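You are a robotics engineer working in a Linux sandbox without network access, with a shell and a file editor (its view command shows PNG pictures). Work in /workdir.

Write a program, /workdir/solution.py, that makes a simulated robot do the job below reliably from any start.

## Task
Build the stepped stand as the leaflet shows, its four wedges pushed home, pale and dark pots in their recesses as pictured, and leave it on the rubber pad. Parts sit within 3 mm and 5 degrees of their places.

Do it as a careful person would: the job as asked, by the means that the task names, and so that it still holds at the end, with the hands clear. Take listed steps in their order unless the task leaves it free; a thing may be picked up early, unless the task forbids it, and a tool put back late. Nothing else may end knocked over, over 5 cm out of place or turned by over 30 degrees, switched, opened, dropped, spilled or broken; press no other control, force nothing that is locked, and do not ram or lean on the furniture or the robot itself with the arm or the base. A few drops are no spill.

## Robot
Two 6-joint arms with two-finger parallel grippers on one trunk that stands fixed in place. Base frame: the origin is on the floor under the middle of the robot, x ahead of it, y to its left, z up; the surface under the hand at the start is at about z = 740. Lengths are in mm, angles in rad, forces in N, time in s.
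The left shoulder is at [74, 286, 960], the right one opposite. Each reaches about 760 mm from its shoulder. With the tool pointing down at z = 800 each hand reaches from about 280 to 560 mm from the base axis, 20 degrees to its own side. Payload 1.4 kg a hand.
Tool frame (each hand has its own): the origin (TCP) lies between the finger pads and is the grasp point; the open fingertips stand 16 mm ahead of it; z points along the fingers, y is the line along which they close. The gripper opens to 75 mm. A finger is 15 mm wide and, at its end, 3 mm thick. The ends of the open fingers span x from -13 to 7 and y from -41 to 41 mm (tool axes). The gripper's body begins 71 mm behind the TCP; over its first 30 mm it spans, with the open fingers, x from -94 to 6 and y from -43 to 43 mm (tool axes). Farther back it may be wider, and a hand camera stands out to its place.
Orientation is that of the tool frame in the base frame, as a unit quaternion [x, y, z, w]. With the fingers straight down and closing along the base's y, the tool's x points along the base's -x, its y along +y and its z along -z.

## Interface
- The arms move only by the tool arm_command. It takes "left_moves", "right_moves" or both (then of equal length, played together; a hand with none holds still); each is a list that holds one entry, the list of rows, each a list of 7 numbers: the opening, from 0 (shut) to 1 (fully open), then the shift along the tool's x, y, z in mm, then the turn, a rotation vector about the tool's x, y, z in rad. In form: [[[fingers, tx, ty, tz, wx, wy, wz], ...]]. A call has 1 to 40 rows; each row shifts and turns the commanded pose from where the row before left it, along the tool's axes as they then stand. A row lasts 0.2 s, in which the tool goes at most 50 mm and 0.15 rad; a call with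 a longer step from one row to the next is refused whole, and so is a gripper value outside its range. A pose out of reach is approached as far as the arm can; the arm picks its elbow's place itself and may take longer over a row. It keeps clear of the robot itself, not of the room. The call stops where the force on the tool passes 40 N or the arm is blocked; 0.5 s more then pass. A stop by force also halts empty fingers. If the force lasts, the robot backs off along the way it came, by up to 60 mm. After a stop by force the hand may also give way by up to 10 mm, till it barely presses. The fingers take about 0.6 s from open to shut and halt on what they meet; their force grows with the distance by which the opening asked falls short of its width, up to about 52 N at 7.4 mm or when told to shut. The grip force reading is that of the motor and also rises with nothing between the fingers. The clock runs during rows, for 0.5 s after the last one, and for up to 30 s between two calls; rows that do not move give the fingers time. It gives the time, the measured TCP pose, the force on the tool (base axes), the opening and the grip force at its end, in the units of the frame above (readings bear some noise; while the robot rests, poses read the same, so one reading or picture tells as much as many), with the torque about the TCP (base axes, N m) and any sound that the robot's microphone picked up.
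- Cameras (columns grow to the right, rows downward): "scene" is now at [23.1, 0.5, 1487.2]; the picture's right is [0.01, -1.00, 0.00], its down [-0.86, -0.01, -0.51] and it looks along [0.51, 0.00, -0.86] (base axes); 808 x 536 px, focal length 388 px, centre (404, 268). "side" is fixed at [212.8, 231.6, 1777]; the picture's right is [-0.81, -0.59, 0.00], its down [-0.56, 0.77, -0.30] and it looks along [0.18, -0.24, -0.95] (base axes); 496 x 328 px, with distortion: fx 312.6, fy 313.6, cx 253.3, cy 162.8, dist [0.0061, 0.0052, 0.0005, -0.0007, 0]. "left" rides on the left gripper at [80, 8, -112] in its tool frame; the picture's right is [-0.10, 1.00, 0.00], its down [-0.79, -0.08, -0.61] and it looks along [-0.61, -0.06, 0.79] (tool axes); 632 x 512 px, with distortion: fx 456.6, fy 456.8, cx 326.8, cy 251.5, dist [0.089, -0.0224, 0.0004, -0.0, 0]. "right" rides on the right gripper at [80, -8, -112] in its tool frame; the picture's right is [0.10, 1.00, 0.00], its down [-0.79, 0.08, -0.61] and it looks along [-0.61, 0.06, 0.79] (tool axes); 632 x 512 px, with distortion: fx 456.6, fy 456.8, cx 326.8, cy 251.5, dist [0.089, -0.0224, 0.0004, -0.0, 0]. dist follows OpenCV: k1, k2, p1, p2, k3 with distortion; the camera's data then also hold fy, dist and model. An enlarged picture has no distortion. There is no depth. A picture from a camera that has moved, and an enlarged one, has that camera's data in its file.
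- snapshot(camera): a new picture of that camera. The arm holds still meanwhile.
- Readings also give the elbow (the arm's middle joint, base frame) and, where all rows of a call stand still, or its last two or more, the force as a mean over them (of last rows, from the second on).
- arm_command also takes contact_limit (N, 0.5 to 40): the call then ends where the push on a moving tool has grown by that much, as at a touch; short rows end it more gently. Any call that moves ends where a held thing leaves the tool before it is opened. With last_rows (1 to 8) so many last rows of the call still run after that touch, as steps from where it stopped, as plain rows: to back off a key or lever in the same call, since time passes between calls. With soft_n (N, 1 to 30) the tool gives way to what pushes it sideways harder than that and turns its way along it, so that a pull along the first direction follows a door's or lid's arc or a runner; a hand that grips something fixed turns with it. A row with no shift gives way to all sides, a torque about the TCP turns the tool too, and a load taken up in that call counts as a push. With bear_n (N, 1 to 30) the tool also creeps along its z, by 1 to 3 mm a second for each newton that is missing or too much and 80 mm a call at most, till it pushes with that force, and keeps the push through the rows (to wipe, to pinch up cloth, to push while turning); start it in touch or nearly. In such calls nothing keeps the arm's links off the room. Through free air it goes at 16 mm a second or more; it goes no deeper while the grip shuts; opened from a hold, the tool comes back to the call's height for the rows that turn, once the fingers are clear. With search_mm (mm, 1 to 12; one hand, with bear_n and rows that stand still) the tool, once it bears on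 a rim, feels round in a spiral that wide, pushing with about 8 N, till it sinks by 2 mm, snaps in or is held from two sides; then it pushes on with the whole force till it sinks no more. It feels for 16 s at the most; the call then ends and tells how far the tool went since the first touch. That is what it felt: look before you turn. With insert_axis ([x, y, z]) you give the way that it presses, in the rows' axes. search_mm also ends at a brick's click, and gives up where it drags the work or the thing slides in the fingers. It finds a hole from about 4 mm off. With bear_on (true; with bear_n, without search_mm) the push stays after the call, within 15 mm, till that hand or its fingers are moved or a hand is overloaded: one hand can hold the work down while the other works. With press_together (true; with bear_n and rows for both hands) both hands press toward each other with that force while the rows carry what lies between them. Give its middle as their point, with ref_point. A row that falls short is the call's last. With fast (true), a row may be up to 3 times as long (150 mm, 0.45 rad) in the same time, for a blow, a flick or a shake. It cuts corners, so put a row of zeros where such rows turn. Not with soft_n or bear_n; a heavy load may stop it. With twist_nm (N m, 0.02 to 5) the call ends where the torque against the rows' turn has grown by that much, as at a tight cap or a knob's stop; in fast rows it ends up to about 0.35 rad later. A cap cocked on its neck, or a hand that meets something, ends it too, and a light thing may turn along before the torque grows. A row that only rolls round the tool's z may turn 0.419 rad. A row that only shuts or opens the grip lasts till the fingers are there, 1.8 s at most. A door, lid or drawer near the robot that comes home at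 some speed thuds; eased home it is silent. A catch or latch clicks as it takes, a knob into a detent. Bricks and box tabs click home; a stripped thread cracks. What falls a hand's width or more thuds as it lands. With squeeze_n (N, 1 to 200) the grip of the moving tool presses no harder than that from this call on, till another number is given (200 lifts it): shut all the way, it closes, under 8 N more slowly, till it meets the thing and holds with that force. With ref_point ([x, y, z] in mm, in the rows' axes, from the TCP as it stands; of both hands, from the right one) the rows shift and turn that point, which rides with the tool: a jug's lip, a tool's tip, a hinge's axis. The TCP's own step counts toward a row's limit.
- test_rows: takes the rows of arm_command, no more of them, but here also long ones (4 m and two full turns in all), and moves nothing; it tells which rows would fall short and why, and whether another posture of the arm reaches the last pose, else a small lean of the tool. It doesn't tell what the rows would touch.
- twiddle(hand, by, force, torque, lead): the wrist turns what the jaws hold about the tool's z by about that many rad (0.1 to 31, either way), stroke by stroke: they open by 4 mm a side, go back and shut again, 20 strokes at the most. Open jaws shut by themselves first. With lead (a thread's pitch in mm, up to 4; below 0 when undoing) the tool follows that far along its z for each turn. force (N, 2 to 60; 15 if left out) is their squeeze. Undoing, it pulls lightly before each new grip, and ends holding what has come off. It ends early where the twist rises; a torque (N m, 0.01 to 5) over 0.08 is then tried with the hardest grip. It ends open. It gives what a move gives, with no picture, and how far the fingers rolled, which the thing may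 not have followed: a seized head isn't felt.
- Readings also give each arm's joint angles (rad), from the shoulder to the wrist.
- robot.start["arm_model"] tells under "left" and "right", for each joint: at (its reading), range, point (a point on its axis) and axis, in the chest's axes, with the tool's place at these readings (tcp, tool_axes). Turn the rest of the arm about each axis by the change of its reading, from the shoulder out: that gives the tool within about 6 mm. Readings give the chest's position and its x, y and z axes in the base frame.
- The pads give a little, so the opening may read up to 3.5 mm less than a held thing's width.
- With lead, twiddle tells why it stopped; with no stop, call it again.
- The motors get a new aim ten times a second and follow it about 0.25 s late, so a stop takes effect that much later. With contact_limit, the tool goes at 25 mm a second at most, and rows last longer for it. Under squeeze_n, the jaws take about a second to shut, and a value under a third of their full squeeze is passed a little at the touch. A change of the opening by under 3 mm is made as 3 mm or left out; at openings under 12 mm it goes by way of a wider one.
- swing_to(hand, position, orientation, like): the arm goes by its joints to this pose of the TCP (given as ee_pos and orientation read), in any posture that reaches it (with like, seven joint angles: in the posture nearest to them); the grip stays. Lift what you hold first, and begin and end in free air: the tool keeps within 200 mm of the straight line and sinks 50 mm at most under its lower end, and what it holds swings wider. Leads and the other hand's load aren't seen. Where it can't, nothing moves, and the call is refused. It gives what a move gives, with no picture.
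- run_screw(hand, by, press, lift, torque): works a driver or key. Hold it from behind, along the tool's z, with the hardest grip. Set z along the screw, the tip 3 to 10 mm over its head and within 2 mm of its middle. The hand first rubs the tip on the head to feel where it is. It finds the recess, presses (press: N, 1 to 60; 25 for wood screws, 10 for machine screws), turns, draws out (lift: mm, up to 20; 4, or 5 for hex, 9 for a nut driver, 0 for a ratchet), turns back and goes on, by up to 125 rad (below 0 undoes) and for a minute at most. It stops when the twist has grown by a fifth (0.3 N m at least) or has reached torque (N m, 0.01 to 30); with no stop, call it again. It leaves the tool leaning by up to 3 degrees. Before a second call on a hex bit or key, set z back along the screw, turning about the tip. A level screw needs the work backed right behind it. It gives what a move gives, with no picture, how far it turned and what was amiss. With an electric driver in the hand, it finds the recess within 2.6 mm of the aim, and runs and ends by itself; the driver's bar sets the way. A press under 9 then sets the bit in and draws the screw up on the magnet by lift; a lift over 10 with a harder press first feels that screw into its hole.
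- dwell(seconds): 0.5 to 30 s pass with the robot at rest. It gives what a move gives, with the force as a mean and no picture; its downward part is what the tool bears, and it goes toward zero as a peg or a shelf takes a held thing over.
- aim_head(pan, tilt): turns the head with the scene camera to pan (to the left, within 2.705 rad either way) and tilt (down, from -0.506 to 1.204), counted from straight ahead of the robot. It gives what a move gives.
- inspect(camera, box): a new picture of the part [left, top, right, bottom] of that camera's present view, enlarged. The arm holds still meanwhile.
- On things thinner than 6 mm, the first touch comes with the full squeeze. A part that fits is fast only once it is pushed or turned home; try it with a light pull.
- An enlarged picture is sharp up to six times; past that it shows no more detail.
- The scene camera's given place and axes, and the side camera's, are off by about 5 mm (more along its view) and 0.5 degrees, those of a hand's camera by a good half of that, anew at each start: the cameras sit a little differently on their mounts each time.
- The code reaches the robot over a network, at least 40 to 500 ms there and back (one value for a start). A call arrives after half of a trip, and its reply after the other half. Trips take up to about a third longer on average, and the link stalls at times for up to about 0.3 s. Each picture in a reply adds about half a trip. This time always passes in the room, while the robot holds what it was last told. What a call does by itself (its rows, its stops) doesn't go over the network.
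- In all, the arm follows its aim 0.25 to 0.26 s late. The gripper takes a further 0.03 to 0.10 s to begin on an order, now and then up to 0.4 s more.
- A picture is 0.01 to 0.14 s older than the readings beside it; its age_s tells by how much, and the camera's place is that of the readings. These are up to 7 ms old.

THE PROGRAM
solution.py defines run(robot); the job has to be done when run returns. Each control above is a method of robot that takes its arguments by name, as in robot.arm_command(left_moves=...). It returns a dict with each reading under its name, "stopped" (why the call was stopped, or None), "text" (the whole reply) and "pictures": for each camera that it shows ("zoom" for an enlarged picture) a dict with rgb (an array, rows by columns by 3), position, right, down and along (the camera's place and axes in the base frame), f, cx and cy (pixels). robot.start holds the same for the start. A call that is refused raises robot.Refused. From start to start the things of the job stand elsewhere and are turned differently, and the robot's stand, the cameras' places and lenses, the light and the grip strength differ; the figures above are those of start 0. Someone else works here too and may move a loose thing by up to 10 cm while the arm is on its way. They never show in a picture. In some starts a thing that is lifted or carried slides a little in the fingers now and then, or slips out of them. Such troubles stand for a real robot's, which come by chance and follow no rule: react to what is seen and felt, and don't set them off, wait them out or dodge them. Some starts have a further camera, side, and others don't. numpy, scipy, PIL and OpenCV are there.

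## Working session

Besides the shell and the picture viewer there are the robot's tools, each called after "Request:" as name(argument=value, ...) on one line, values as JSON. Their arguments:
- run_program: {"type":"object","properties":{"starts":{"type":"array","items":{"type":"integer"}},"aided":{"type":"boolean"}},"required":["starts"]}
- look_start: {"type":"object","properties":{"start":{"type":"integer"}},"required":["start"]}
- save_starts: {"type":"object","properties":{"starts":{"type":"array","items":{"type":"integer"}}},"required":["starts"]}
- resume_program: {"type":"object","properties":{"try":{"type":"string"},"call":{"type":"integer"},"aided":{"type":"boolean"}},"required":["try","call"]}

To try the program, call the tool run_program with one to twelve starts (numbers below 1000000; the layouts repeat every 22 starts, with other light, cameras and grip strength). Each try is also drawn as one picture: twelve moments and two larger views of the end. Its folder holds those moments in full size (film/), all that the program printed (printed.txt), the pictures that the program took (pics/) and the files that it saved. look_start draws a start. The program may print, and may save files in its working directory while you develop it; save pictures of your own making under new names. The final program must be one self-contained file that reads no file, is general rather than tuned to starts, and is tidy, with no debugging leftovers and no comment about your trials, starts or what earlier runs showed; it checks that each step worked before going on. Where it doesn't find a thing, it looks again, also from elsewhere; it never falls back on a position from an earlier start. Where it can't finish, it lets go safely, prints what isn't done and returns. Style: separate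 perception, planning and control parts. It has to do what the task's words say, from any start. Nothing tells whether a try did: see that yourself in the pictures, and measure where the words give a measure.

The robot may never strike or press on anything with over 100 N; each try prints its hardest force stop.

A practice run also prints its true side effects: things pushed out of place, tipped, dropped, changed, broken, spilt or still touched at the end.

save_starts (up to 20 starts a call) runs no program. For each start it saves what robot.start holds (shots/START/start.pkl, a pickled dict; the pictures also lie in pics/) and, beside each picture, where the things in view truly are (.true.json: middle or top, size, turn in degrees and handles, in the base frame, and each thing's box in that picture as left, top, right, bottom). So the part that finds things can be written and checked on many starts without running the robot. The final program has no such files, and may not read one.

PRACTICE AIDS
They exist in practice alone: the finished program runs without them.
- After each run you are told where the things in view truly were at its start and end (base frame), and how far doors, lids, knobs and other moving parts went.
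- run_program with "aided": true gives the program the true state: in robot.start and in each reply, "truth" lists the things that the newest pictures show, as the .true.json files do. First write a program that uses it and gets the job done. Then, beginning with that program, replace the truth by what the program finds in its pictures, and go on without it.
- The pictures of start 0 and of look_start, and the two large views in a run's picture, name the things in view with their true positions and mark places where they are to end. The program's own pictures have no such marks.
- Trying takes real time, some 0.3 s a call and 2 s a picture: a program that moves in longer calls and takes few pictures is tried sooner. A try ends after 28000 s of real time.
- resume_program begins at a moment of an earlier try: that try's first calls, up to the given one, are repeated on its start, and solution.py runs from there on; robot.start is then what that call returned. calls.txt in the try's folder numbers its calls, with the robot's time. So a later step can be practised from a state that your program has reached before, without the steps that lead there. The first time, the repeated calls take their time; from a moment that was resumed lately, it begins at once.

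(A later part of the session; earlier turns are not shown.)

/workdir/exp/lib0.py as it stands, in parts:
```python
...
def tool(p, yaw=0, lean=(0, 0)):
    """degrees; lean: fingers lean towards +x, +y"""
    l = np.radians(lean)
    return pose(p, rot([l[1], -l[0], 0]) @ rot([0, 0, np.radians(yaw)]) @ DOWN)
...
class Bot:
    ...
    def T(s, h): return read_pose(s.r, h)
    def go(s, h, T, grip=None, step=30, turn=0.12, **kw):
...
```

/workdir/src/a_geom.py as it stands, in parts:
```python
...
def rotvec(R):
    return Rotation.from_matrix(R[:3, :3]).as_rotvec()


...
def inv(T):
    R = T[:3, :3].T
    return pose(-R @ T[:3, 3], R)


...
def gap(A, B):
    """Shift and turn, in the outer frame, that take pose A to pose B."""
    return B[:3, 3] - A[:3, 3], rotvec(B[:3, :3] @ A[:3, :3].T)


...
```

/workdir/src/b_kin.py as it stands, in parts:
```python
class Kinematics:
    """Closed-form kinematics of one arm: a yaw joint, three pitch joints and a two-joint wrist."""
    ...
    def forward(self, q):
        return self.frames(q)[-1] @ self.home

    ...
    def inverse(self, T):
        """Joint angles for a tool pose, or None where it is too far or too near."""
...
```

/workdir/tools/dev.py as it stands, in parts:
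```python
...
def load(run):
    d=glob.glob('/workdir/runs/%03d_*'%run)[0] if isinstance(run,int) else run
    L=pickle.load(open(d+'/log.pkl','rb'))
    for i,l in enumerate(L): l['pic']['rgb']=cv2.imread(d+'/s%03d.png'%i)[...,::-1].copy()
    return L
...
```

```bash
cd /workdir && cat exp/lib0.py tools/dev.py tools/scene.py tools/b5.py exp/e7.py tools/mont.py; cat shots/7/pics/000_scene.true.json | head -c 6000
```

```text
DOWN = np.array([[-1., 0, 0], [0, 1, 0], [0, 0, -1]])
def tool(p, yaw=0, lean=(0, 0)):
    """degrees; lean: fingers lean towards +x, +y"""
    l = np.radians(lean)
    return pose(p, rot([l[1], -l[0], 0]) @ rot([0, 0, np.radians(yaw)]) @ DOWN)
def read_pose(r, h):
    return pose(r[h + "_ee_pos"], Rotation.from_quat(r[h + "_orientation"]).as_matrix())
class Bot:
    def __init__(s, robot):
        s.robot = robot; s.r = robot.start
        s.cmd = {h: read_pose(s.r, h) for h in ("left", "right")}
        s.grip = {h: (1.0 if s.r[h + "_opening"] > 70 else 0.0) for h in ("left", "right")}
        s.log = []
    def T(s, h): return read_pose(s.r, h)
    def go(s, h, T, grip=None, step=30, turn=0.12, **kw):
        if grip is not None: s.grip[h] = grip
        A = s.cmd[h]; d, w = gap(A, T)
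        n = max(1, int(np.ceil(max(np.linalg.norm(d) / step, np.linalg.norm(w) / turn))))
        rows = []; P = A
        for i in range(1, n + 1):
            Q = between(A, T, i / n); D = inv(P) @ Q; P = Q
            rows.append([s.grip[h], *map(float, D[:3, 3]), *map(float, rotvec(D))])
        for i in range(0, n, 40):
            s.r = s.robot.arm_command(**{h + "_moves": [rows[i:i + 40]]}, **kw)
        s.cmd[h] = T
        if s.r["stopped"]:
            print("STOP", s.r["stopped"]); s.cmd[h] = s.T(h)
        d, w = gap(T, s.T(h))
        extra = [l for l in s.r["text"].split("\n") if not l.startswith(("t:", "left_", "right_", "chest", "head", "left joints", "right joints"))]
        if not globals().get("QUIET"): print(h, np.round(T[:3, 3]), "err", np.round(d, 1), np.round(np.degrees(w), 1), "q", s.r[h + "_joint angles"], "F", s.r[h + "_ft_force"], "open", s.r[h + "_opening"], extra)
        return s.r
    def shot(s, cam, box=None, tag=""):
        r = s.robot.inspect(camera=cam, box=[int(b) for b in box]) if box is not None else s.robot.snapshot(camera=cam)
        p = dict(list(r["pictures"].values())[0]); rgb = p.pop("rgb")
        s.log.append(dict(cam=cam, tag=tag, pic=p, r={k: v for k, v in s.r.items() if k != "pictures"}, truth=r.get("truth")))
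        cv2.imwrite("s%03d.png" % (len(s.log) - 1), rgb[..., ::-1])
        import pickle; pickle.dump(s.log, open("log.pkl", "wb"))
        p = dict(p); p["rgb"] = rgb
        return p
def axes_pose(p, z, y):
    z = unit(z); y = unit(np.asarray(y, float) - z * (z @ np.asarray(y, float)))
    return pose(p, np.array([np.cross(y, z), y, z]).T)
def box_at(pic, P, half=67):
    q = np.array(P) - pic["position"]; d = q @ pic["along"]
    u = pic["f"] * (q @ pic["right"]) / d + pic["cx"]; v = pic["f"] * (q @ pic["down"]) / d + pic["cy"]
    return [u - half, v - half * 2 / 3, u + half, v + half * 2 / 3]
import glob, pickle, time, json, sys
for _f in sorted(glob.glob('/workdir/src/*.py')): exec(compile(open(_f).read(), _f, 'exec'))
from mont import mont
np.set_printoptions(precision=2, suppress=True, linewidth=200)
def camT(p):
    R=np.array([p['right'],p['down'],p['along']]).T
    u,_,vt=np.linalg.svd(R); return pose(p['position'],u@vt)
def load(run):
    d=glob.glob('/workdir/runs/%03d_*'%run)[0] if isinstance(run,int) else run
    L=pickle.load(open(d+'/log.pkl','rb'))
    for i,l in enumerate(L): l['pic']['rgb']=cv2.imread(d+'/s%03d.png'%i)[...,::-1].copy()
    return L
def draw(fit, view, scale=1.0, gain=1.3):
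    im=np.clip(255*(view.rgb[...,::-1]/255.)**(1/gain),0,255).astype(np.uint8)
    im=cv2.resize(im,None,fx=scale,fy=scale,interpolation=cv2.INTER_CUBIC); k=0
    for t in fit.traces:
        v=fit.votes[k:k+len(t)]; k+=len(t)
        if t.view is not view: continue
        for p,s in zip(view.project(t.body.at(t.local))[0],v):
            c=(0,255,0) if s>0.5 else (0,255,255) if s>0.2 else (0,0,255)
            cv2.circle(im,tuple(np.rint(((p+.5)*scale-.5)*16).astype(int)),16,c,-1,cv2.LINE_AA,4)
    return im
def show(b):
    T=b.T; return '%s %s %s'%(b.name,np.round(T[:3,3],2),np.round(np.degrees(rotvec(T)),2))
from dev import *
def read_pose(r, h): return pose(r[h + "_ee_pos"], Rotation.from_quat(r[h + "_orientation"]).as_matrix())
def truth_scene(start):
    th=json.load(open('/workdir/shots/%d/pics/000_scene.true.json'%(start%22)))['things']
    P=pose(th[0]['top']); S=dict(pad=[Body('pad',PAD,P)],table=[Body('table',TABLE,P)],shelf=[],stretcher=[],board=[],pot=[],wedge=[])
    flat=spread((.5,.5,0.01),(0.01,0.01,0.5))
    for t in th[1:]:
        n=t['name']; c=np.array(t['centre']); y=np.radians(t['yaw'])
        if 'shelf' in n: S['shelf'].append(Body(n,SHELF,pose((*c[:2],740),rot(Z*(y+np.pi/2))),doubt=flat))
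        if 'stretcher' in n: S['stretcher'].append(Body(n,STRETCHER,pose((*c[:2],746),rot(Z*(y+np.pi/2))),doubt=flat))
        if 'board' in n: S['board'].append(Body(n,BOARD,pose((*c[:2],745),rot(Z*y)),doubt=spread((.5,.5,.05),(.3,.01,.2))))
        if 'pot' in n: S['pot'].append(Body(n,POT,pose((*c[:2],740),rot(Z*y)),doubt=flat))
    p=P[:3,3]
    S['wedge']=[Body('wedge',WEDGE,pose((p[0]+155,p[1]+y,745)),doubt=spread((1,.5,.05),(1,1,1))) for y in (-259,-293,-327,-361)]
    S['fix']=[Body('rack',RACK,pose((p[0]-16,p[1]-205,740))),Body('wh',WEDGE_HOLDER,pose((p[0]+155,p[1]-310,740)))]
    S['room']=sum(S.values(),[])
    return S
F2=Shape(FINGER.solids*(1,-1,1),GREY,1.5)
def hand(l,h):
    T=read_pose(l['r'],h); tool=Body('tool',PALM,T,doubt=spread(7,2.5))
    cam=Body('cam',None,inv(T)@camT(l['pic']),tool,spread(2.5,0.25)); o=l['r'][h+'_opening']/2
    fs=[Body('f',FINGER,pose((0,o,0)),tool),Body('f',F2,pose((0,-o,0)),tool)]
    return tool,cam,fs
from bundle import *
LV=(16,13,4,-6,-18,-40,-60)
def finger(p,sgn):
    lv=[((p['b%d'%i],p['_f']),(p['i0'],p['t%d'%i]),z) for i,z in enumerate(LV)]
    sh=Shape(np.array(loft(*lv))*(1,sgn,1),DARK,1.0); e,t=sh.edges; k=e[:,2]>-38; sh.edges=(e[k],t[k]); return sh
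P=dict(_f=5,i0=0.3)
for i,(b,t) in enumerate(((-5,2.5),(-9,3),(-17,4.5),(-25,6.5),(-34,10),(-56,19),(-90,27))): P['b%d'%i]=b; P['t%d'%i]=t
probs=[]
for st in range(13,20):
    L=load('/workdir/runs/011_start%d'%st)
    for h in ('left','right'):
        pics=[(l['pic'],l['r']) for l in L if l['cam']==h]
        cam=Body('cam',None,inv(read_pose(pics[0][1],h))@camT(pics[0][0]),None,spread((2,2,3),.3)); cam.nom=cam.local.copy(); vs=[]; scr={}
        for p,r in pics:
            v=View(p,cam); o=r[h+'_opening']/2; fs=[Body('f',finger(P,1),pose((0,o,0))),Body('f',finger(P,-1),pose((0,-o,0)))]; fs[0].kind='f+'; fs[1].kind='f-'
            vs.append(v); scr[v]=fs
        cam.origin=cam.local.copy()
        f=Fit(vs[:1],scr[vs[0]],[cam],scr[vs[0]]).solve()
        probs.append((vs,[],[cam],[],scr))
bundle(probs,{'f+':lambda p:finger(p,1),'f-':lambda p:finger(p,-1)},P,rounds=12,width=(5,4,4,3,3,2,2,1.5,1.2),rad=14,verbose=True)
E=np.array([np.r_[gap(p[2][0].nom,p[2][0].local)[0],np.degrees(gap(p[2][0].nom,p[2][0].local)[1])] for p in probs]); print(E.mean(0),E.std(0))
o=[]
for i in (0,5):
    vs,_,_,room,scr=probs[i]
    for v in vs: o.append(overlay(v,scr[v],room+scr[v],1.5)[220:560,200:800])
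mont(o[:9],'/workdir/pics/a.png',3)
def box_of(pic, pts):
    q = np.array(pts, float) - pic["position"]; d = q @ pic["along"]
    u = pic["f"] * (q @ pic["right"]) / d + pic["cx"]; v = pic["f"] * (q @ pic["down"]) / d + pic["cy"]
    return [max(0, u.min()), max(0, v.min()), min(808, u.max()), min(536, v.max())]
def run(robot):
    b = Bot(robot)
    pad = np.array([t for t in robot.start["truth"] if "pad" in t["name"]][0]["top"])
    b.go("left", tool((300, 400, 985), 0, (15, 0)), grip=0.1)
    b.go("right", tool((290, pad[1] - 360, 1010), 0, (15, 0)), grip=0.1)
    b.r = robot.aim_head(pan=float(np.arctan2(pad[1], pad[0])), tilt=1.04)
    sc = b.shot("scene")
    def tile(x, y, z=(0, 60)): b.shot("scene", box_of(sc, [pad + (i, j, k) for i in x for j in y for k in z]))
    tile((-160, 280), (100, 450), (0, 10)); tile((-140, 220), (-150, 150)); tile((-160, 330), (-450, -130)); tile((240, 330), (-220, 200), (0, 280))
    tile((260, 300), (-170, -30), (0, 80))
    for h,p in (("left",(400,330,1000)),("right",(400,pad[1]-300,1050))):
        for g in (1.0,0.55,0.15):
            b.go(h, tool(p, 0, (62, 0)), grip=g); b.go(h, tool(p, 0, (62, 0))); b.shot(h)
import sys, cv2, numpy as np
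def mont(ims, out, cols=2, scale=1.0, gain=1.0):
    ims=[cv2.imread(i) if isinstance(i,str) else i for i in ims]
    ims=[cv2.resize(i,None,fx=scale,fy=scale,interpolation=cv2.INTER_AREA if scale<1 else cv2.INTER_CUBIC) for i in ims]
    H=max(i.shape[0] for i in ims); W=max(i.shape[1] for i in ims)
    rows=(len(ims)+cols-1)//cols
    o=np.zeros((rows*H,cols*W,3),np.uint8)
    for k,i in enumerate(ims):
        o[k//cols*H:k//cols*H+i.shape[0],k%cols*W:k%cols*W+i.shape[1]]=i
    if gain!=1: o=np.clip(255*(o/255.)**(1/gain),0,255).astype(np.uint8)
    cv2.imwrite(out,o)
if __name__=="__main__":
    mont(sys.argv[5:],sys.argv[1],int(sys.argv[2]),float(sys.argv[3]),float(sys.argv[4]))
{"time_s": 0.0, "things": [{"name": "rubber pad", "top": [415.0, 0.0, 744.0], "size": [270.0, 250.0], "yaw": -90.0}, {"name": "stepped side board", "centre": [399.0, -179.0, 847.0], "size": [211.0, 205.0, 12.0], "yaw": 0.0, "tilt": 90, "foot_top_z": [745.0, 950.0], "box": [465, 188, 488, 326]}, {"name": "stepped side board", "centre": [399.0, -231.0, 847.0], "size": [211.0, 205.0, 12.0], "yaw": 0.0, "tilt": 90, "foot_top_z": [745.0, 950.0], "box": [486, 187, 515, 325]}, {"name": "tenoned stretcher", "centre": [567.0, 265.0, 746.0], "size": [248.0, 32.0, 12.0], "yaw": -90.0, "tilt": 0, "foot_top_z": [740.0, 752.0], "box": [240, 220, 340, 233]}, {"name": "tenoned stretcher", "centre": [621.0, 272.0, 746.0], "size": [248.0, 32.0, 12.0], "yaw": -93.0, "tilt": 0, "foot_top_z": [740.0, 752.0], "box": [242, 203, 338, 217]}, {"name": "wedge", "centre": [570.0, -259.0, 765.0], "size": [20.0, 7.0, 40.0], "yaw": 0.0, "tilt": 0, "foot_top_z": [745.0, 785.0]}, {"name": "wedge", "centre": [570.0, -293.0, 765.0], "size": [20.0, 7.0, 40.0], "yaw": 0.0, "tilt": 0, "foot_top_z": [745.0, 785.0], "box": [508, 210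, 515, 223]}, {"name": "wedge", "centre": [570.0, -327.0, 765.0], "size": [20.0, 7.0, 40.0], "yaw": 0.0, "tilt": 0, "foot_top_z": [745.0, 785.0], "box": [521, 210, 529, 219]}, {"name": "wedge", "centre": [570.0, -361.0, 765.0], "size": [20.0, 7.0, 40.0], "yaw": 0.0, "tilt": 0, "foot_top_z": [745.0, 785.0], "box": [535, 210, 542, 217]}, {"name": "step shelf", "centre": [315.0, 262.0, 745.0], "size": [216.0, 58.0, 10.0], "yaw": -90.0, "tilt": 0, "foot_top_z": [740.0, 750.0], "box": [223, 306, 327, 334]}, {"name": "pale little pot", "centre": [307.0, -285.0, 768.0], "size": [48.0, 48.0, 55.0], "yaw": -104.0, "tilt": 0, "foot_top_z": [740.0, 795.0], "box": [515, 298, 544, 329]}, {"name": "dark little pot", "centre": [319.0, -389.0, 768.0], "size": [48.0, 48.0, 55.0], "yaw": -15.0, "tilt": 0, "foot_top_z": [740.0, 795.0], "box": [561, 292, 591, 324]}, {"name": "step shelf", "centre": [403.0, 262.0, 745.0], "size": [216.0, 58.0, 10.0], "yaw": -90.0, "tilt": 0, "foot_top_z": [740.0, 750.0], "box": [232, 272, 330, 297]}, {"name": "dark little pot", "centre": [389.0, -309.0, 768.0], "size": [48.0, 48.0, 55.0], "yaw": -79.0, "tilt": 0, "foot_top_z": [740.0, 795.0], "box": [517, 268, 549, 295]}, {"name": "pale little pot", "centre": [571.0, -187.0, 768.0], "size": [48.0, 48.0, 55.0], "yaw": 27.0, "tilt": 0, "foot_top_z": [740.0, 795.0], "box": [458, 201, 484, 232]}, {"name": "step shelf", "centre": [485.0, 274.0, 745.0], "size": [216.0, 58.0, 10.0], "yaw": -94.0, "tilt": 0, "foot_top_z": [740.0, 750.0], "box": [234, 242, 329, 267]}]}
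```

View /workdir/start0/pics/000_scene.png

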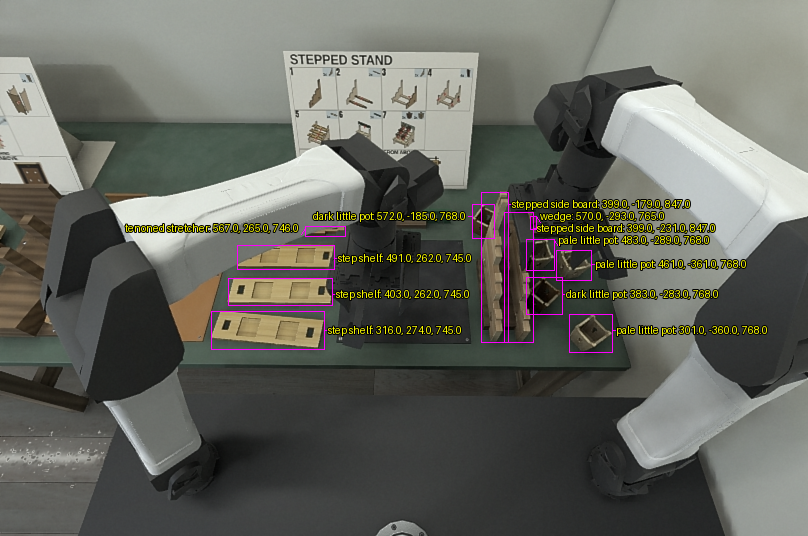

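```bash
cd /workdir && ls runs/011_start13 && python3 tools/mont.py pics/a.png 2 0.85 1.25 runs/011_start13/s000.png runs/011_start13/s001.png runs/011_start13/s002.png runs/011_start13/s003.png && python3 tools/mont.py pics/b.png 1 1.0 1.1 runs/011_start13/s004.png
```

```text
calls.txt
film
film.png
log.pkl
pics
printed.txt
s000.png
s001.png
s002.png
s003.png
s004.png
s005.png
s006.png
s007.png
s008.png
s009.png
s010.png
s011.png
solution.py
```

View /workdir/pics/a.png

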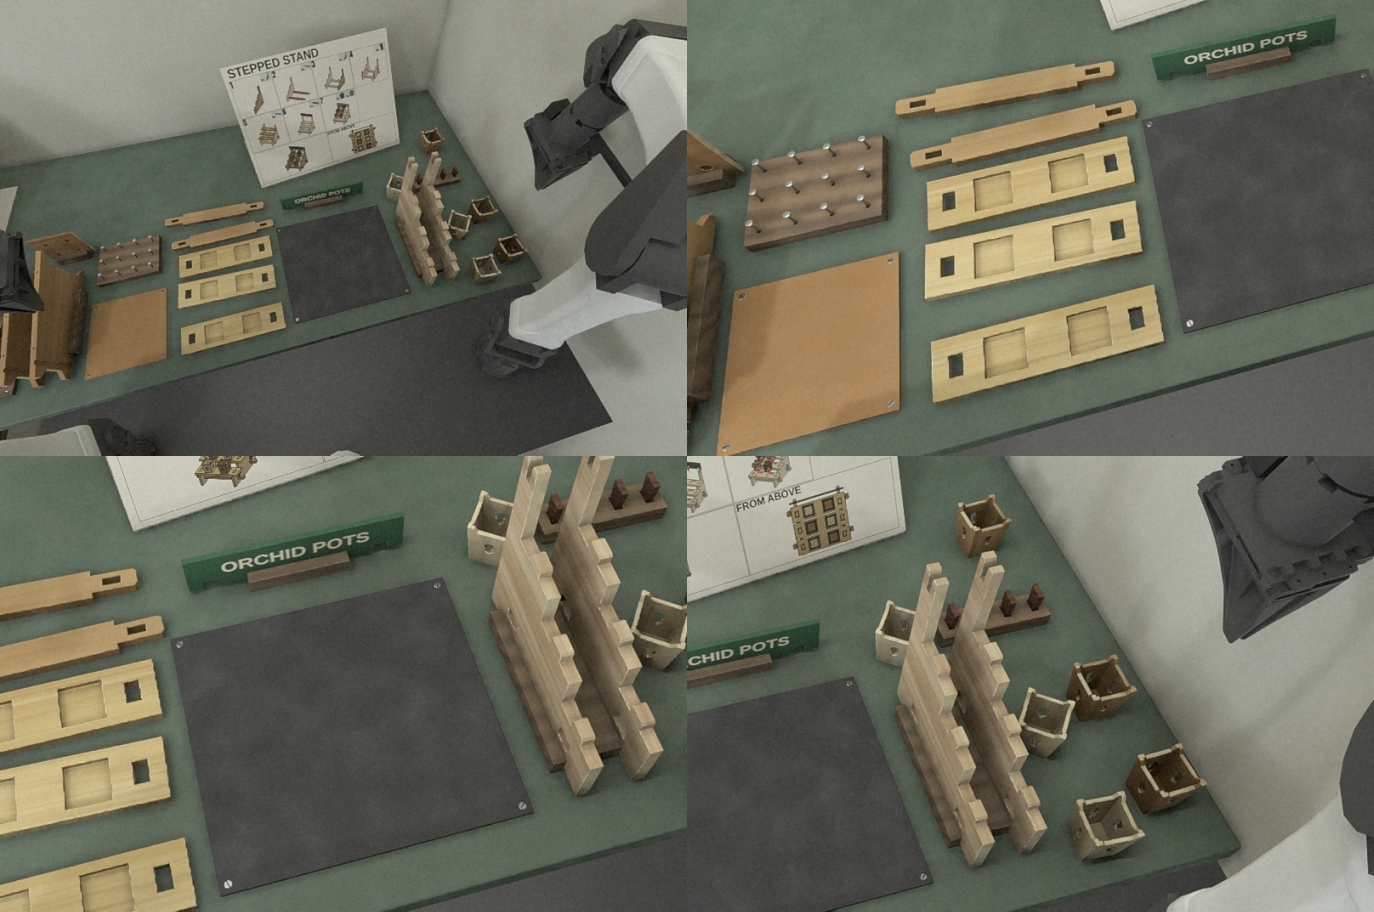

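View /workdir/pics/b.png

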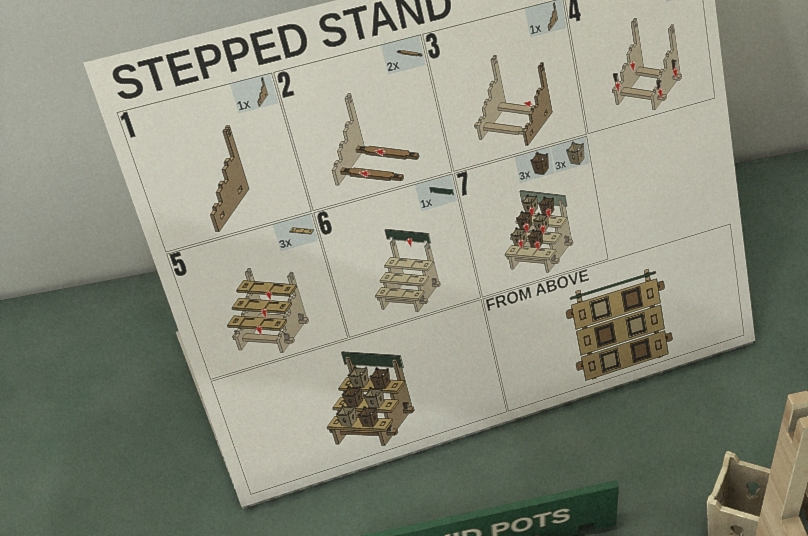

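```bash
cd /workdir && cat tools/k1.py tools/t7.py | head -50; cat > exp/e8.py <<'EOF'
QUIET = True
import pickle
def run(robot):
    b = Bot(robot); h = "left"
    kin = Kinematics(robot.start["arm_model"][h], np.array(robot.start["chest position"]))
    log = []
    def rows_to(poses, grip=0.3):
        rows = []; P = b.cmd[h]
        for Q in poses:
            D = inv(P) @ Q; P = Q
            rows.append([grip, *map(float, D[:3, 3]), *map(float, rotvec(D))])
        b.r = robot.arm_command(**{h + "_moves": [rows]}); b.cmd[h] = P
    def note(tag):
        log.append(dict(tag=tag, cmd=b.cmd[h].copy(), read=b.T(h), q=b.r[h + "_joint angles"], F=b.r[h + "_ft_force"], t=b.r["t"]))
    b.go("right", tool((290, -330, 1010), 0, (15, 0)))
    T0 = tool((400, 40, 860), -90, (0, -30))
    b.go(h, T0, grip=0.3); note("start")
    for k in range(3):
        b.r = robot.dwell(seconds=1.0); note("dwell")
    q0 = kin.inverse(T0)
    # staircase in joint space, all joints together
    seq = list(range(0, 21, 2)) + list(range(18, -21, -2)) + list(range(-18, 1, 2))
    for s in seq:
        rows_to([kin.forward(q0 + s * 1e-3)]); note("stair")
    rng = np.random.default_rng(0)
    for k in range(8):
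        rows_to([kin.forward(q0 + rng.normal(0, 0.015, 6))]); note("away")
        rows_to([kin.forward(q0)]); note("back")
        amp = [10, -9, 8, -7, 6, -5, 4, -3, 2, -1, 0]
        rows_to([kin.forward(q0 + a * 1e-3) for a in amp for _ in range(2)]); note("dither")
    pickle.dump((log, robot.start["arm_model"], robot.start["chest position"]), open("log.pkl", "wb"))
EOF
cat src/a_geom.py src/b_kin.py exp/lib0.py exp/e8.py > solution.py
```

```text
import pickle
exec(open('/workdir/src/a_geom.py').read()+open('/workdir/src/b_kin.py').read()+open('/workdir/exp/lib0.py').read())
s=pickle.load(open('/workdir/shots/7/start.pkl','rb'))
K={h:Kinematics(s['arm_model'][h],np.array(s['chest position'])) for h in ('left','right')}
if __name__=='__main__':
  L=pickle.load(open('/workdir/runs/004_start7/log.pkl','rb'))
  for h in K:
    k=K[h]; print(k.wrist_in_tool,k.lengths,k.bend,k.signs,k.shoulder)
    for l in L[7:18]:
        if l['cam']!=h: continue
        T=read_pose(l['r'],h); q=np.array(l['r'][h+'_joint angles'])[[0,1,3,4,5,6]]
        d,w=gap(k.forward(q),T)
        print(np.round(k.inverse(T)-q,3),np.round(d,1),np.round(w,3))
from dev import *
from k1 import K
out=pickle.load(open('tour.pkl','rb'))
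for st in (0,1,2,4,7,8):
  for h in ('left','right'):
    k=K[h]; DOWN=np.diag([-1.,1,-1]); c=Calibration(k,k.inverse(pose((400,150 if h=='left' else -150,820),DOWN))); r=[]
    for o in out:
        if o['st']!=st or o['h']!=h: continue
        c.follow(o['q'],o['T0'])
        if o['s']<0.68: continue
        E=inv(c.true_pose())@o['T']; y=np.r_[E[:3,3],rotvec(E)]; S=c.tool_doubt(); R=o['P']*2
        G=S@np.linalg.inv(S+R); r.append((np.linalg.norm(y[:3]),y@np.linalg.solve(S+R,y))); d=G@y
        c.learn(c.true_pose()@pose(d[:3],rot(d[3:])),S-G@S)
    print(st,h[0],' '.join('%.1f/%d'%x for x in r))
L=load('/workdir/runs/007_start3'); p=L[0]['pic']; T=camT(p)
def hit(p,T,u,v,z):
    d=T[:3,:3]@[(u-p['cx'])/p['f'],(v-p['cy'])/p['f'],1]; return T[:3,3]+d*(z-T[2,3])/d[2]
for u,v in ((100,472),(671,452),(560,328)): print(hit(p,T,u,v,893))
print('leaflet',[hit(p,T,(u-1050)/1.3,v/1.3,740)-(315,-100,0) for u,v in ((1417,308),(1617,263))])
print('clutter',[hit(p,T,(u-1050)/1.3,v/1.3,z)-(315,-100,0) for u,v,z in ((1335,563,744),(1331,464,744),(1322,440,740),(1320,388,760),(1215,565,740),(1228,425,740),(1680,175,740))])
```

Request:
run_program(starts=[7], aided=true)

```text
start 7: the program ran to its end; ended at 93 s after 70 calls; force stops 0; side effects: none; picture: runs/012_start7/film.png
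truly, at the start (base frame, mm): rubber pad top [415.0, 0.0, 744.0], turned -90.0 degrees; stepped side board middle [399.0, -179.0, 847.0], turned 0.0 degrees; stepped side board middle [399.0, -231.0, 847.0], turned 0.0 degrees; tenoned stretcher middle [567.0, 265.0, 746.0], turned -90.0 degrees; tenoned stretcher middle [621.0, 272.0, 746.0], turned -93.0 degrees; wedge middle [570.0, -259.0, 765.0], turned 0.0 degrees; wedge middle [570.0, -293.0, 765.0], turned 0.0 degrees; wedge middle [570.0, -327.0, 765.0], turned 0.0 degrees; wedge middle [570.0, -361.0, 765.0], turned 0.0 degrees; step shelf middle [315.0, 262.0, 745.0], turned -90.0 degrees; pale little pot middle [307.0, -285.0, 768.0], turned -104.0 degrees; dark little pot middle [319.0, -389.0, 768.0], turned -15.0 degrees; step shelf middle [403.0, 262.0, 745.0], turned -90.0 degrees; dark little pot middle [389.0, -309.0, 768.0], turned -79.0 degrees; pale little pot middle [571.0, -187.0, 768.0], turned 27.0 degrees; step shelf middle [485.0, 274.0, 745.0], turned -94.0 degrees
truly, at the end (base frame, mm): rubber pad top [415.0, 0.0, 744.0], turned -90.0 degrees; stepped side board middle [399.0, -179.0, 847.0], turned 0.0 degrees; stepped side board middle [399.0, -231.0, 847.0], turned 0.0 degrees; tenoned stretcher middle [567.0, 265.0, 746.0], turned -90.0 degrees; tenoned stretcher middle [621.0, 272.0, 746.0], turned -93.0 degrees; wedge middle [570.0, -259.0, 765.0], turned 0.0 degrees; wedge middle [570.0, -293.0, 765.0], turned 0.0 degrees; wedge middle [570.0, -327.0, 765.0], turned 0.0 degrees; wedge middle [570.0, -361.0, 765.0], turned 0.0 degrees; step shelf middle [315.0, 262.0, 745.0], turned -90.0 degrees; pale little pot middle [307.0, -285.0, 768.0], turned -104.0 degrees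; dark little pot middle [319.0, -389.0, 768.0], turned -15.0 degrees; step shelf middle [403.0, 262.0, 745.0], turned -90.0 degrees; dark little pot middle [389.0, -309.0, 768.0], turned -79.0 degrees; pale little pot middle [571.0, -187.0, 768.0], turned 27.0 degrees; step shelf middle [485.0, 274.0, 745.0], turned -94.0 degrees
```

```bash
cd /workdir/tools && cat > u1.py <<'EOF'
from dev import *
log,model,chest=pickle.load(open(glob.glob('/workdir/runs/012*')[0]+'/log.pkl','rb'))
k=Kinematics(model['left'],np.array(chest)); q0=k.inverse(log[0]['cmd']); print(q0)
np.set_printoptions(precision=1)
for l in log:
    qc=k.inverse(l['cmd']); qr=k.inverse(l['read']); q=np.array(l['q'])[[0,1,3,4,5,6]]
    if l['tag']=='away': continue
    print('%-6s'%l['tag'],'%5.1f'%((qc-q0)[0]*1e3),' '.join('%5.1f'%v for v in (qr-q0)*1e3),'|',' '.join('%5.1f'%v for v in l['read'][:3,3]-log[0]['cmd'][:3,3]),'|',l['F'])
EOF
OMP_NUM_THREADS=1 python3 u1.py
```

```text
[ 0.56  0.5   1.7   0.65  1.13 -0.94]
start    0.0  -2.8  -6.2   6.0   0.1   0.1   3.1 |  -0.6   1.7   0.8 | [-2.4, 0.8, -0.5]
dwell    0.0  -1.2  -4.4   4.0  -2.9   2.2   5.1 |   0.1   0.8   0.7 | [-0.1, 1.2, 0.0]
dwell    0.0  -1.3  -4.1   3.5  -2.6   2.1   4.9 |   0.2   0.8   0.7 | [-0.6, 1.4, -0.8]
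dwell    0.0  -1.3  -4.1   3.5  -2.6   2.1   4.9 |   0.2   0.8   0.7 | [-0.3, 0.1, -1.1]
stair   -0.1  -2.4  -5.1   5.8  -5.1  -0.9   3.2 |   0.2   0.8   0.7 | [-0.2, 0.3, 0.4]
stair    1.9  -1.9  -2.6   2.9   4.7   0.6  -1.7 |  -0.9   1.7   0.0 | [2.4, -0.3, 0.5]
stair    3.9   3.5  -0.2   6.3   4.9   3.3   2.0 |  -3.4   1.0  -2.0 | [-1.2, 1.3, -0.7]
stair    5.9   5.6   2.1   7.0   3.7   4.3   2.1 |  -4.0   0.5  -3.1 | [-2.7, 2.3, -1.2]
stair    7.9   3.6   6.7   7.6   9.8   1.8   0.8 |  -5.5   2.0  -5.3 | [-1.0, 1.2, 0.0]
stair    9.9   7.3  11.2   6.9  13.5   2.7   2.7 |  -7.4   1.5  -7.1 | [-2.2, 0.4, -0.5]
stair   11.9  10.2   8.4  14.6   7.5   3.4   5.7 |  -8.9   1.1  -7.8 | [0.5, -0.7, 1.3]
stair   13.9  11.1   8.9  15.8  10.0   7.2  11.0 |  -9.9   1.9  -8.6 | [2.6, -1.0, 0.3]
stair   15.9  12.3  11.1  17.7  14.0   7.2  11.9 | -11.8   2.5 -10.1 | [0.2, -0.1, 0.4]
stair   17.9  16.1  15.3  19.3  17.6   9.7  11.8 | -14.1   2.6 -12.4 | [-2.1, 1.8, -0.8]
stair   19.9  16.6  18.5  19.4  21.7  11.8  14.7 | -15.3   3.5 -13.9 | [-0.1, 0.6, -0.1]
stair   17.9  17.6  16.8  21.7  12.3  14.4  14.4 | -13.9   2.6 -13.6 | [0.7, 0.9, 0.1]
stair   15.9  17.1  19.0  13.9  22.7  12.9  13.1 | -13.9   2.6 -12.7 | [-2.6, 2.2, -0.8]
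stair   13.9  15.7  16.3  16.6  11.9  13.0  15.5 | -12.0   2.0 -12.0 | [1.9, -0.6, -0.3]
stair   11.9  11.5  18.6   5.5  22.6  11.9  11.0 | -10.0   2.7 -10.3 | [-1.3, 0.1, -1.0]
stair    9.9  10.5  16.2   9.0  13.5  10.1  10.6 |  -8.9   2.1  -9.9 | [-0.3, 0.8, -0.1]
stair    7.9  10.8  13.3   5.0  11.7  10.4  11.3 |  -7.2   0.9  -7.6 | [3.6, -1.8, 0.0]
stair    5.9   6.8  14.4   2.4  10.4  10.7   7.9 |  -5.1   1.7  -7.3 | [-0.4, 0.3, -0.6]
stair    3.9   6.9   9.5   3.0   7.6   8.3   2.6 |  -4.3   0.8  -5.3 | [3.6, -1.8, 0.0]
stair    1.9   4.9   7.5   3.7   5.3   9.0   1.3 |  -3.2   1.3  -4.6 | [-0.1, 0.1, -1.2]
stair   -0.1   0.8   4.9   0.9   4.3   2.3  -0.4 |  -1.5   1.0  -2.5 | [0.2, 0.1, -0.9]
stair   -2.1   1.8   3.1  -4.8   3.6   0.9  -0.3 |   0.0  -0.7  -0.1 | [3.3, -0.9, -0.2]
stair   -4.1  -0.3   0.7  -2.1  -2.9   0.7  -0.9 |   1.3  -0.5   0.4 | [-0.9, 1.3, -1.4]
stair   -6.1  -2.7   0.1  -7.8   0.6   1.4  -4.2 |   3.1  -0.2   2.1 | [-0.2, -0.4, 0.1]
stair   -8.1  -4.8  -5.2  -3.8  -8.0  -8.8  -9.7 |   3.9  -1.5   3.9 | [4.0, -1.8, -0.2]
stair  -10.1  -9.3  -5.4  -6.0  -6.3 -10.0 -10.9 |   5.3  -0.3   4.6 | [0.0, -0.2, -0.5]
stair  -12.1  -8.7 -10.4  -6.5 -12.3  -8.1  -9.5 |   7.0  -1.3   7.0 | [1.0, -0.6, -0.4]
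stair  -14.1  -9.8  -8.6 -11.5 -10.3 -10.7  -9.8 |   7.9  -1.8   7.7 | [-2.2, 0.7, -1.4]
stair  -16.1 -11.6 -14.3 -13.6 -19.7 -11.1  -9.1 |  11.2  -3.0  11.2 | [1.2, -1.3, 0.5]
stair  -18.1 -14.4 -15.6 -11.4 -23.6 -12.6 -10.8 |  12.1  -2.4  11.4 | [-0.3, 0.7, -1.5]
stair  -20.1 -19.1 -14.5 -19.2 -17.9 -17.8 -18.7 |  14.1  -2.0  13.1 | [3.5, -0.9, -0.3]
stair  -18.1 -16.3 -15.7 -14.2 -18.0 -16.2 -18.6 |  12.3  -2.0  12.1 | [-0.7, 0.0, -0.1]
stair  -16.1 -15.5 -16.1 -13.7 -16.4 -16.2 -19.7 |  11.7  -2.0  12.0 | [-0.2, -0.4, -0.3]
stair  -14.1 -18.7 -13.8 -11.6 -15.1 -19.3 -19.3 |  11.2  -0.7  10.5 | [0.6, 0.2, -0.3]
stair  -12.1 -11.7 -13.1 -10.3 -15.6 -13.0 -18.2 |   9.6  -2.1   9.6 | [0.5, 0.2, 0.4]
stair  -10.1 -10.7 -12.9  -3.0 -18.5 -14.1  -9.2 |   7.4  -1.7   7.6 | [1.6, 0.1, 0.9]
stair   -8.1 -10.4 -11.7  -6.1  -4.5  -9.2  -9.6 |   5.8   0.1   7.1 | [-3.0, 3.1, -0.3]
stair   -6.1  -9.0 -12.0  -3.9  -9.2  -9.0  -7.6 |   5.7  -0.6   6.8 | [1.2, 0.4, 0.0]
stair   -4.1  -6.6 -10.0  -1.1  -4.1  -6.2  -8.0 |   3.4   0.2   4.8 | [-0.9, -0.1, -0.7]
stair   -2.1  -4.3  -8.5   0.9  -2.2  -4.6  -7.2 |   1.9   0.3   3.5 | [-0.7, 1.0, -0.6]
stair   -0.1  -1.3  -3.0  -0.7   3.3  -3.5  -5.0 |   0.0   0.1   1.4 | [-0.8, 0.4, 0.3]
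back    -0.1  -0.1  -3.2  -0.4   4.9  -0.9  -6.1 |  -0.4   0.3   1.2 | [-1.3, 0.6, 0.7]
dither  -0.1   1.8  -1.3   5.5  -6.4  -0.7  -2.0 |  -0.6  -0.6  -0.7 | [0.7, -0.1, 0.5]
back    -0.1   4.4   1.3  -1.6  -5.5   2.2   2.4 |   0.4  -2.1   0.1 | [-1.4, 0.9, 0.5]
dither  -0.1   1.4  -5.0   1.9   0.7   1.6  -1.2 |  -0.4  -0.1   1.4 | [0.1, -0.2, -0.4]
back    -0.1   1.1  -2.4   2.2  -0.6   2.3   1.0 |  -0.4   0.1   0.3 | [-0.6, 1.1, 0.4]
dither  -0.1   1.1  -2.4   3.7   1.0   0.2  -2.3 |  -1.2   0.3  -0.1 | [0.4, -0.3, 0.7]
back    -0.1  -1.0   3.6   3.3   0.4  -2.7  -0.7 |  -1.3   0.8  -2.3 | [1.4, -0.7, 0.8]
dither  -0.1  -0.8  -4.3   3.5  -0.3  -0.9  -3.3 |  -0.3   0.5   0.8 | [-0.3, 0.3, 0.2]
back    -0.1   5.8  -5.1   4.6  -0.5   2.9  -1.8 |  -1.9  -1.1   0.7 | [1.2, -1.7, -0.4]
dither  -0.1   3.8  -3.0   2.0   2.5  -0.9   0.7 |  -1.9  -0.9   0.6 | [0.5, -0.3, 1.3]
back    -0.1  -1.4  -4.9   8.1  -4.5  -1.2  -2.3 |  -0.6   0.9   0.0 | [-1.3, 0.6, -0.1]
dither  -0.1   0.4  -3.1   3.8   1.2   0.4  -0.1 |  -1.1   0.6   0.1 | [0.4, 0.7, 0.6]
back    -0.1  -1.0  -2.8  -4.0  13.4  -2.3   2.2 |  -1.4   0.9   1.7 | [-0.5, 0.8, 0.4]
dither  -0.1  -2.3  -4.0  -3.7   8.1  -0.2   0.6 |   0.3   0.9   2.3 | [0.5, -0.2, 0.6]
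back    -0.1   2.4  -0.8   8.5  -3.2   2.5   5.4 |  -2.3   0.6  -2.0 | [-1.1, -0.2, -1.5]
dither  -0.1  -0.5  -4.9   2.8   2.3  -0.1  -0.6 |  -0.7   0.7   1.1 | [1.3, 0.0, 0.8]
```

```bash
cd /workdir/tools && cat > u1.py <<'EOF'
from dev import *
log,model,chest=pickle.load(open(glob.glob('/workdir/runs/012*')[0]+'/log.pkl','rb'))
k=Kinematics(model['left'],np.array(chest)); q0=k.inverse(log[0]['cmd']); print(q0)
np.set_printoptions(precision=1)
E=[]
for l in log:
    qc=k.inverse(l['cmd']); qr=k.inverse(l['read']); q=np.array(l['q'])[[0,1,3,4,5,6]]
    E.append(np.r_[gap(k.forward(q),l['read'])])
    if l['tag']=='away': continue
    if l['tag']=='stair' and len(E)%2: continue
    print('%-6s'%l['tag'],'%5.1f'%((qc-q0)[0]*1e3),' '.join('%5.1f'%v for v in (q-qc)*1e3),'|',' '.join('%5.1f'%v for v in k.forward(q)[:3,3]-l['cmd'][:3,3]),'|',' '.join('%5.1f'%v for v in l['read'][:3,3]-l['cmd'][:3,3]))
E=np.array(E)*[1,1,1,1e3,1e3,1e3]; np.set_printoptions(precision=2); print(E.mean(0),E.std(0))
EOF
OMP_NUM_THREADS=1 python3 u1.py
```

```text
[ 0.56  0.5   1.7   0.65  1.13 -0.94]
start    0.0  -1.9  -8.2   8.5  -1.6  -0.5   3.1 |  -1.1   1.5   1.0 |  -0.6   1.7   0.8
dwell    0.0  -1.9  -4.2   3.5  -1.6  -0.5   3.1 |  -0.0   0.8   0.8 |   0.1   0.8   0.7
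dwell    0.0  -1.9  -4.2   3.5  -1.6  -0.5   3.1 |  -0.0   0.8   0.8 |   0.2   0.8   0.7
dwell    0.0  -1.9  -4.2   3.5  -1.6  -0.5   3.1 |  -0.0   0.8   0.8 |   0.2   0.8   0.7
stair    1.9  -3.8  -3.1  -0.7   3.5  -0.4  -2.8 |   0.8   1.4   1.3 |   0.7   1.4   1.5
stair    5.9  -0.8  -2.1  -0.7  -0.5  -2.4  -4.8 |   0.7  -0.3   1.1 |   0.6  -0.5   1.5
stair    9.9  -2.8   0.9  -3.7   2.5  -6.4  -6.8 |   0.9  -0.2   0.8 |   0.4  -0.2   0.4
stair   13.9  -1.8  -4.1  -0.7  -1.5  -5.4  -2.8 |   0.9  -0.7   2.0 |   1.0  -0.5   1.9
stair   17.9  -2.8  -3.1   1.3  -0.5  -9.4  -4.8 |   0.0  -0.3   1.2 |  -0.1  -0.5   1.0
stair   17.9  -0.8  -0.1   1.3  -3.5  -4.4  -4.8 |   0.3  -0.5  -0.1 |   0.1  -0.5  -0.2
stair   13.9   0.2   3.9   1.3   0.5  -3.4  -0.8 |  -1.2   0.1  -1.8 |  -1.1  -0.4  -1.5
stair    9.9   0.2   6.9  -1.7   4.5   0.6   0.2 |  -1.1   0.7  -2.5 |  -1.1   0.4  -2.4
stair    5.9   1.2   6.9  -2.7   2.5   4.6   4.2 |  -0.4   0.5  -2.3 |  -0.5   0.7  -2.7
stair    1.9   3.2   5.9  -0.7   5.5   6.6  -0.8 |  -1.6   0.7  -2.7 |  -1.6   1.0  -3.1
stair   -2.1   3.2   4.9   0.3   2.5   3.6   3.2 |  -1.6   0.1  -2.3 |  -1.5  -0.4  -1.6
stair   -6.1   4.2   4.9  -1.7   4.5   7.6   4.2 |  -1.4   0.1  -2.0 |  -1.5   0.6  -2.6
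stair  -10.1   1.2   3.9   4.3   1.5   1.6   1.2 |  -2.0   1.0  -3.0 |  -2.4   1.1  -3.2
stair  -14.1   3.2   3.9   5.3   2.5   3.6   5.2 |  -3.0   0.8  -3.4 |  -2.8   0.1  -3.3
stair  -18.1   4.2   2.9   3.3  -4.5   5.6   7.2 |  -1.1  -0.6  -2.2 |  -1.6  -0.1  -2.8
stair  -18.1   2.2   2.9   2.3   0.5   2.6  -1.8 |  -1.2   0.2  -2.0 |  -1.4   0.3  -2.1
stair  -14.1  -3.8   0.9  -0.7   0.5  -5.4  -5.8 |   0.7   0.6   0.0 |   0.5   1.2  -0.5
stair  -10.1  -0.8  -3.1   6.3  -7.5  -2.4   2.2 |  -0.1   0.0  -0.1 |  -0.3  -0.3  -0.2
stair   -6.1  -2.8  -5.1   2.3  -4.5  -2.4  -1.8 |   1.2   0.3   1.7 |   1.1   0.2   2.1
stair   -2.1  -1.8  -4.1   1.3   0.5  -3.4  -5.8 |   0.3   0.3   1.4 |   0.4   0.6   2.0
back    -0.1   0.2  -1.1  -3.7   7.5  -1.4  -5.8 |  -0.3   0.0   1.2 |  -0.4   0.3   1.2
dither  -0.1   1.2  -1.1   6.3  -8.5  -0.4  -0.8 |  -0.3  -0.4  -0.9 |  -0.6  -0.6  -0.7
back    -0.1   5.2   2.9  -3.7  -3.5   1.6   1.2 |   0.2  -2.5  -0.1 |   0.4  -2.1   0.1
dither  -0.1   0.2  -3.1  -1.7   3.5  -0.4  -3.8 |   0.1  -0.1   1.6 |  -0.4  -0.1   1.4
back    -0.1   1.2  -3.1   1.3  -1.5   1.6  -0.8 |   0.1  -0.3   0.9 |  -0.4   0.1   0.3
dither  -0.1   1.2  -1.1   1.3   3.5  -0.4  -1.8 |  -1.2   0.2  -0.1 |  -1.2   0.3  -0.1
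back    -0.1   0.2   2.9   3.3   0.5  -1.4  -0.8 |  -1.4   0.6  -2.1 |  -1.3   0.8  -2.3
dither  -0.1  -1.8  -4.1   3.3   0.5  -0.4  -1.8 |  -0.2   1.0   0.7 |  -0.3   0.5   0.8
back    -0.1   5.2  -4.1   5.3  -1.5   1.6  -1.8 |  -2.0  -1.0   0.2 |  -1.9  -1.1   0.7
dither  -0.1   3.2  -4.1   3.3   2.5  -1.4  -0.8 |  -2.0  -0.5   0.7 |  -1.9  -0.9   0.6
back    -0.1   0.2  -4.1   6.3  -3.5  -0.4  -1.8 |  -0.7   0.4   0.1 |  -0.6   0.9  -0.0
dither  -0.1   0.2  -3.1   1.3   2.5  -0.4  -0.8 |  -0.7   0.3   0.8 |  -1.1   0.6   0.1
back    -0.1  -1.8  -3.1  -5.7  14.5  -1.4   1.2 |  -0.8   1.1   2.2 |  -1.4   0.9   1.7
dither  -0.1  -1.8  -4.1  -3.7   7.5  -0.4  -0.8 |   0.3   0.7   2.4 |   0.3   0.9   2.3
back    -0.1   1.2   0.9   6.3  -1.5   1.6   6.2 |  -2.0   0.8  -2.1 |  -2.3   0.6  -2.0
dither  -0.1   0.2  -4.1   1.3   2.5  -0.4  -1.8 |  -0.5   0.2   1.2 |  -0.7   0.7   1.1
[-0.09  0.01 -0.02  0.15 -0.02  0.19] [0.22 0.29 0.33 1.06 1.1  1.14]
```

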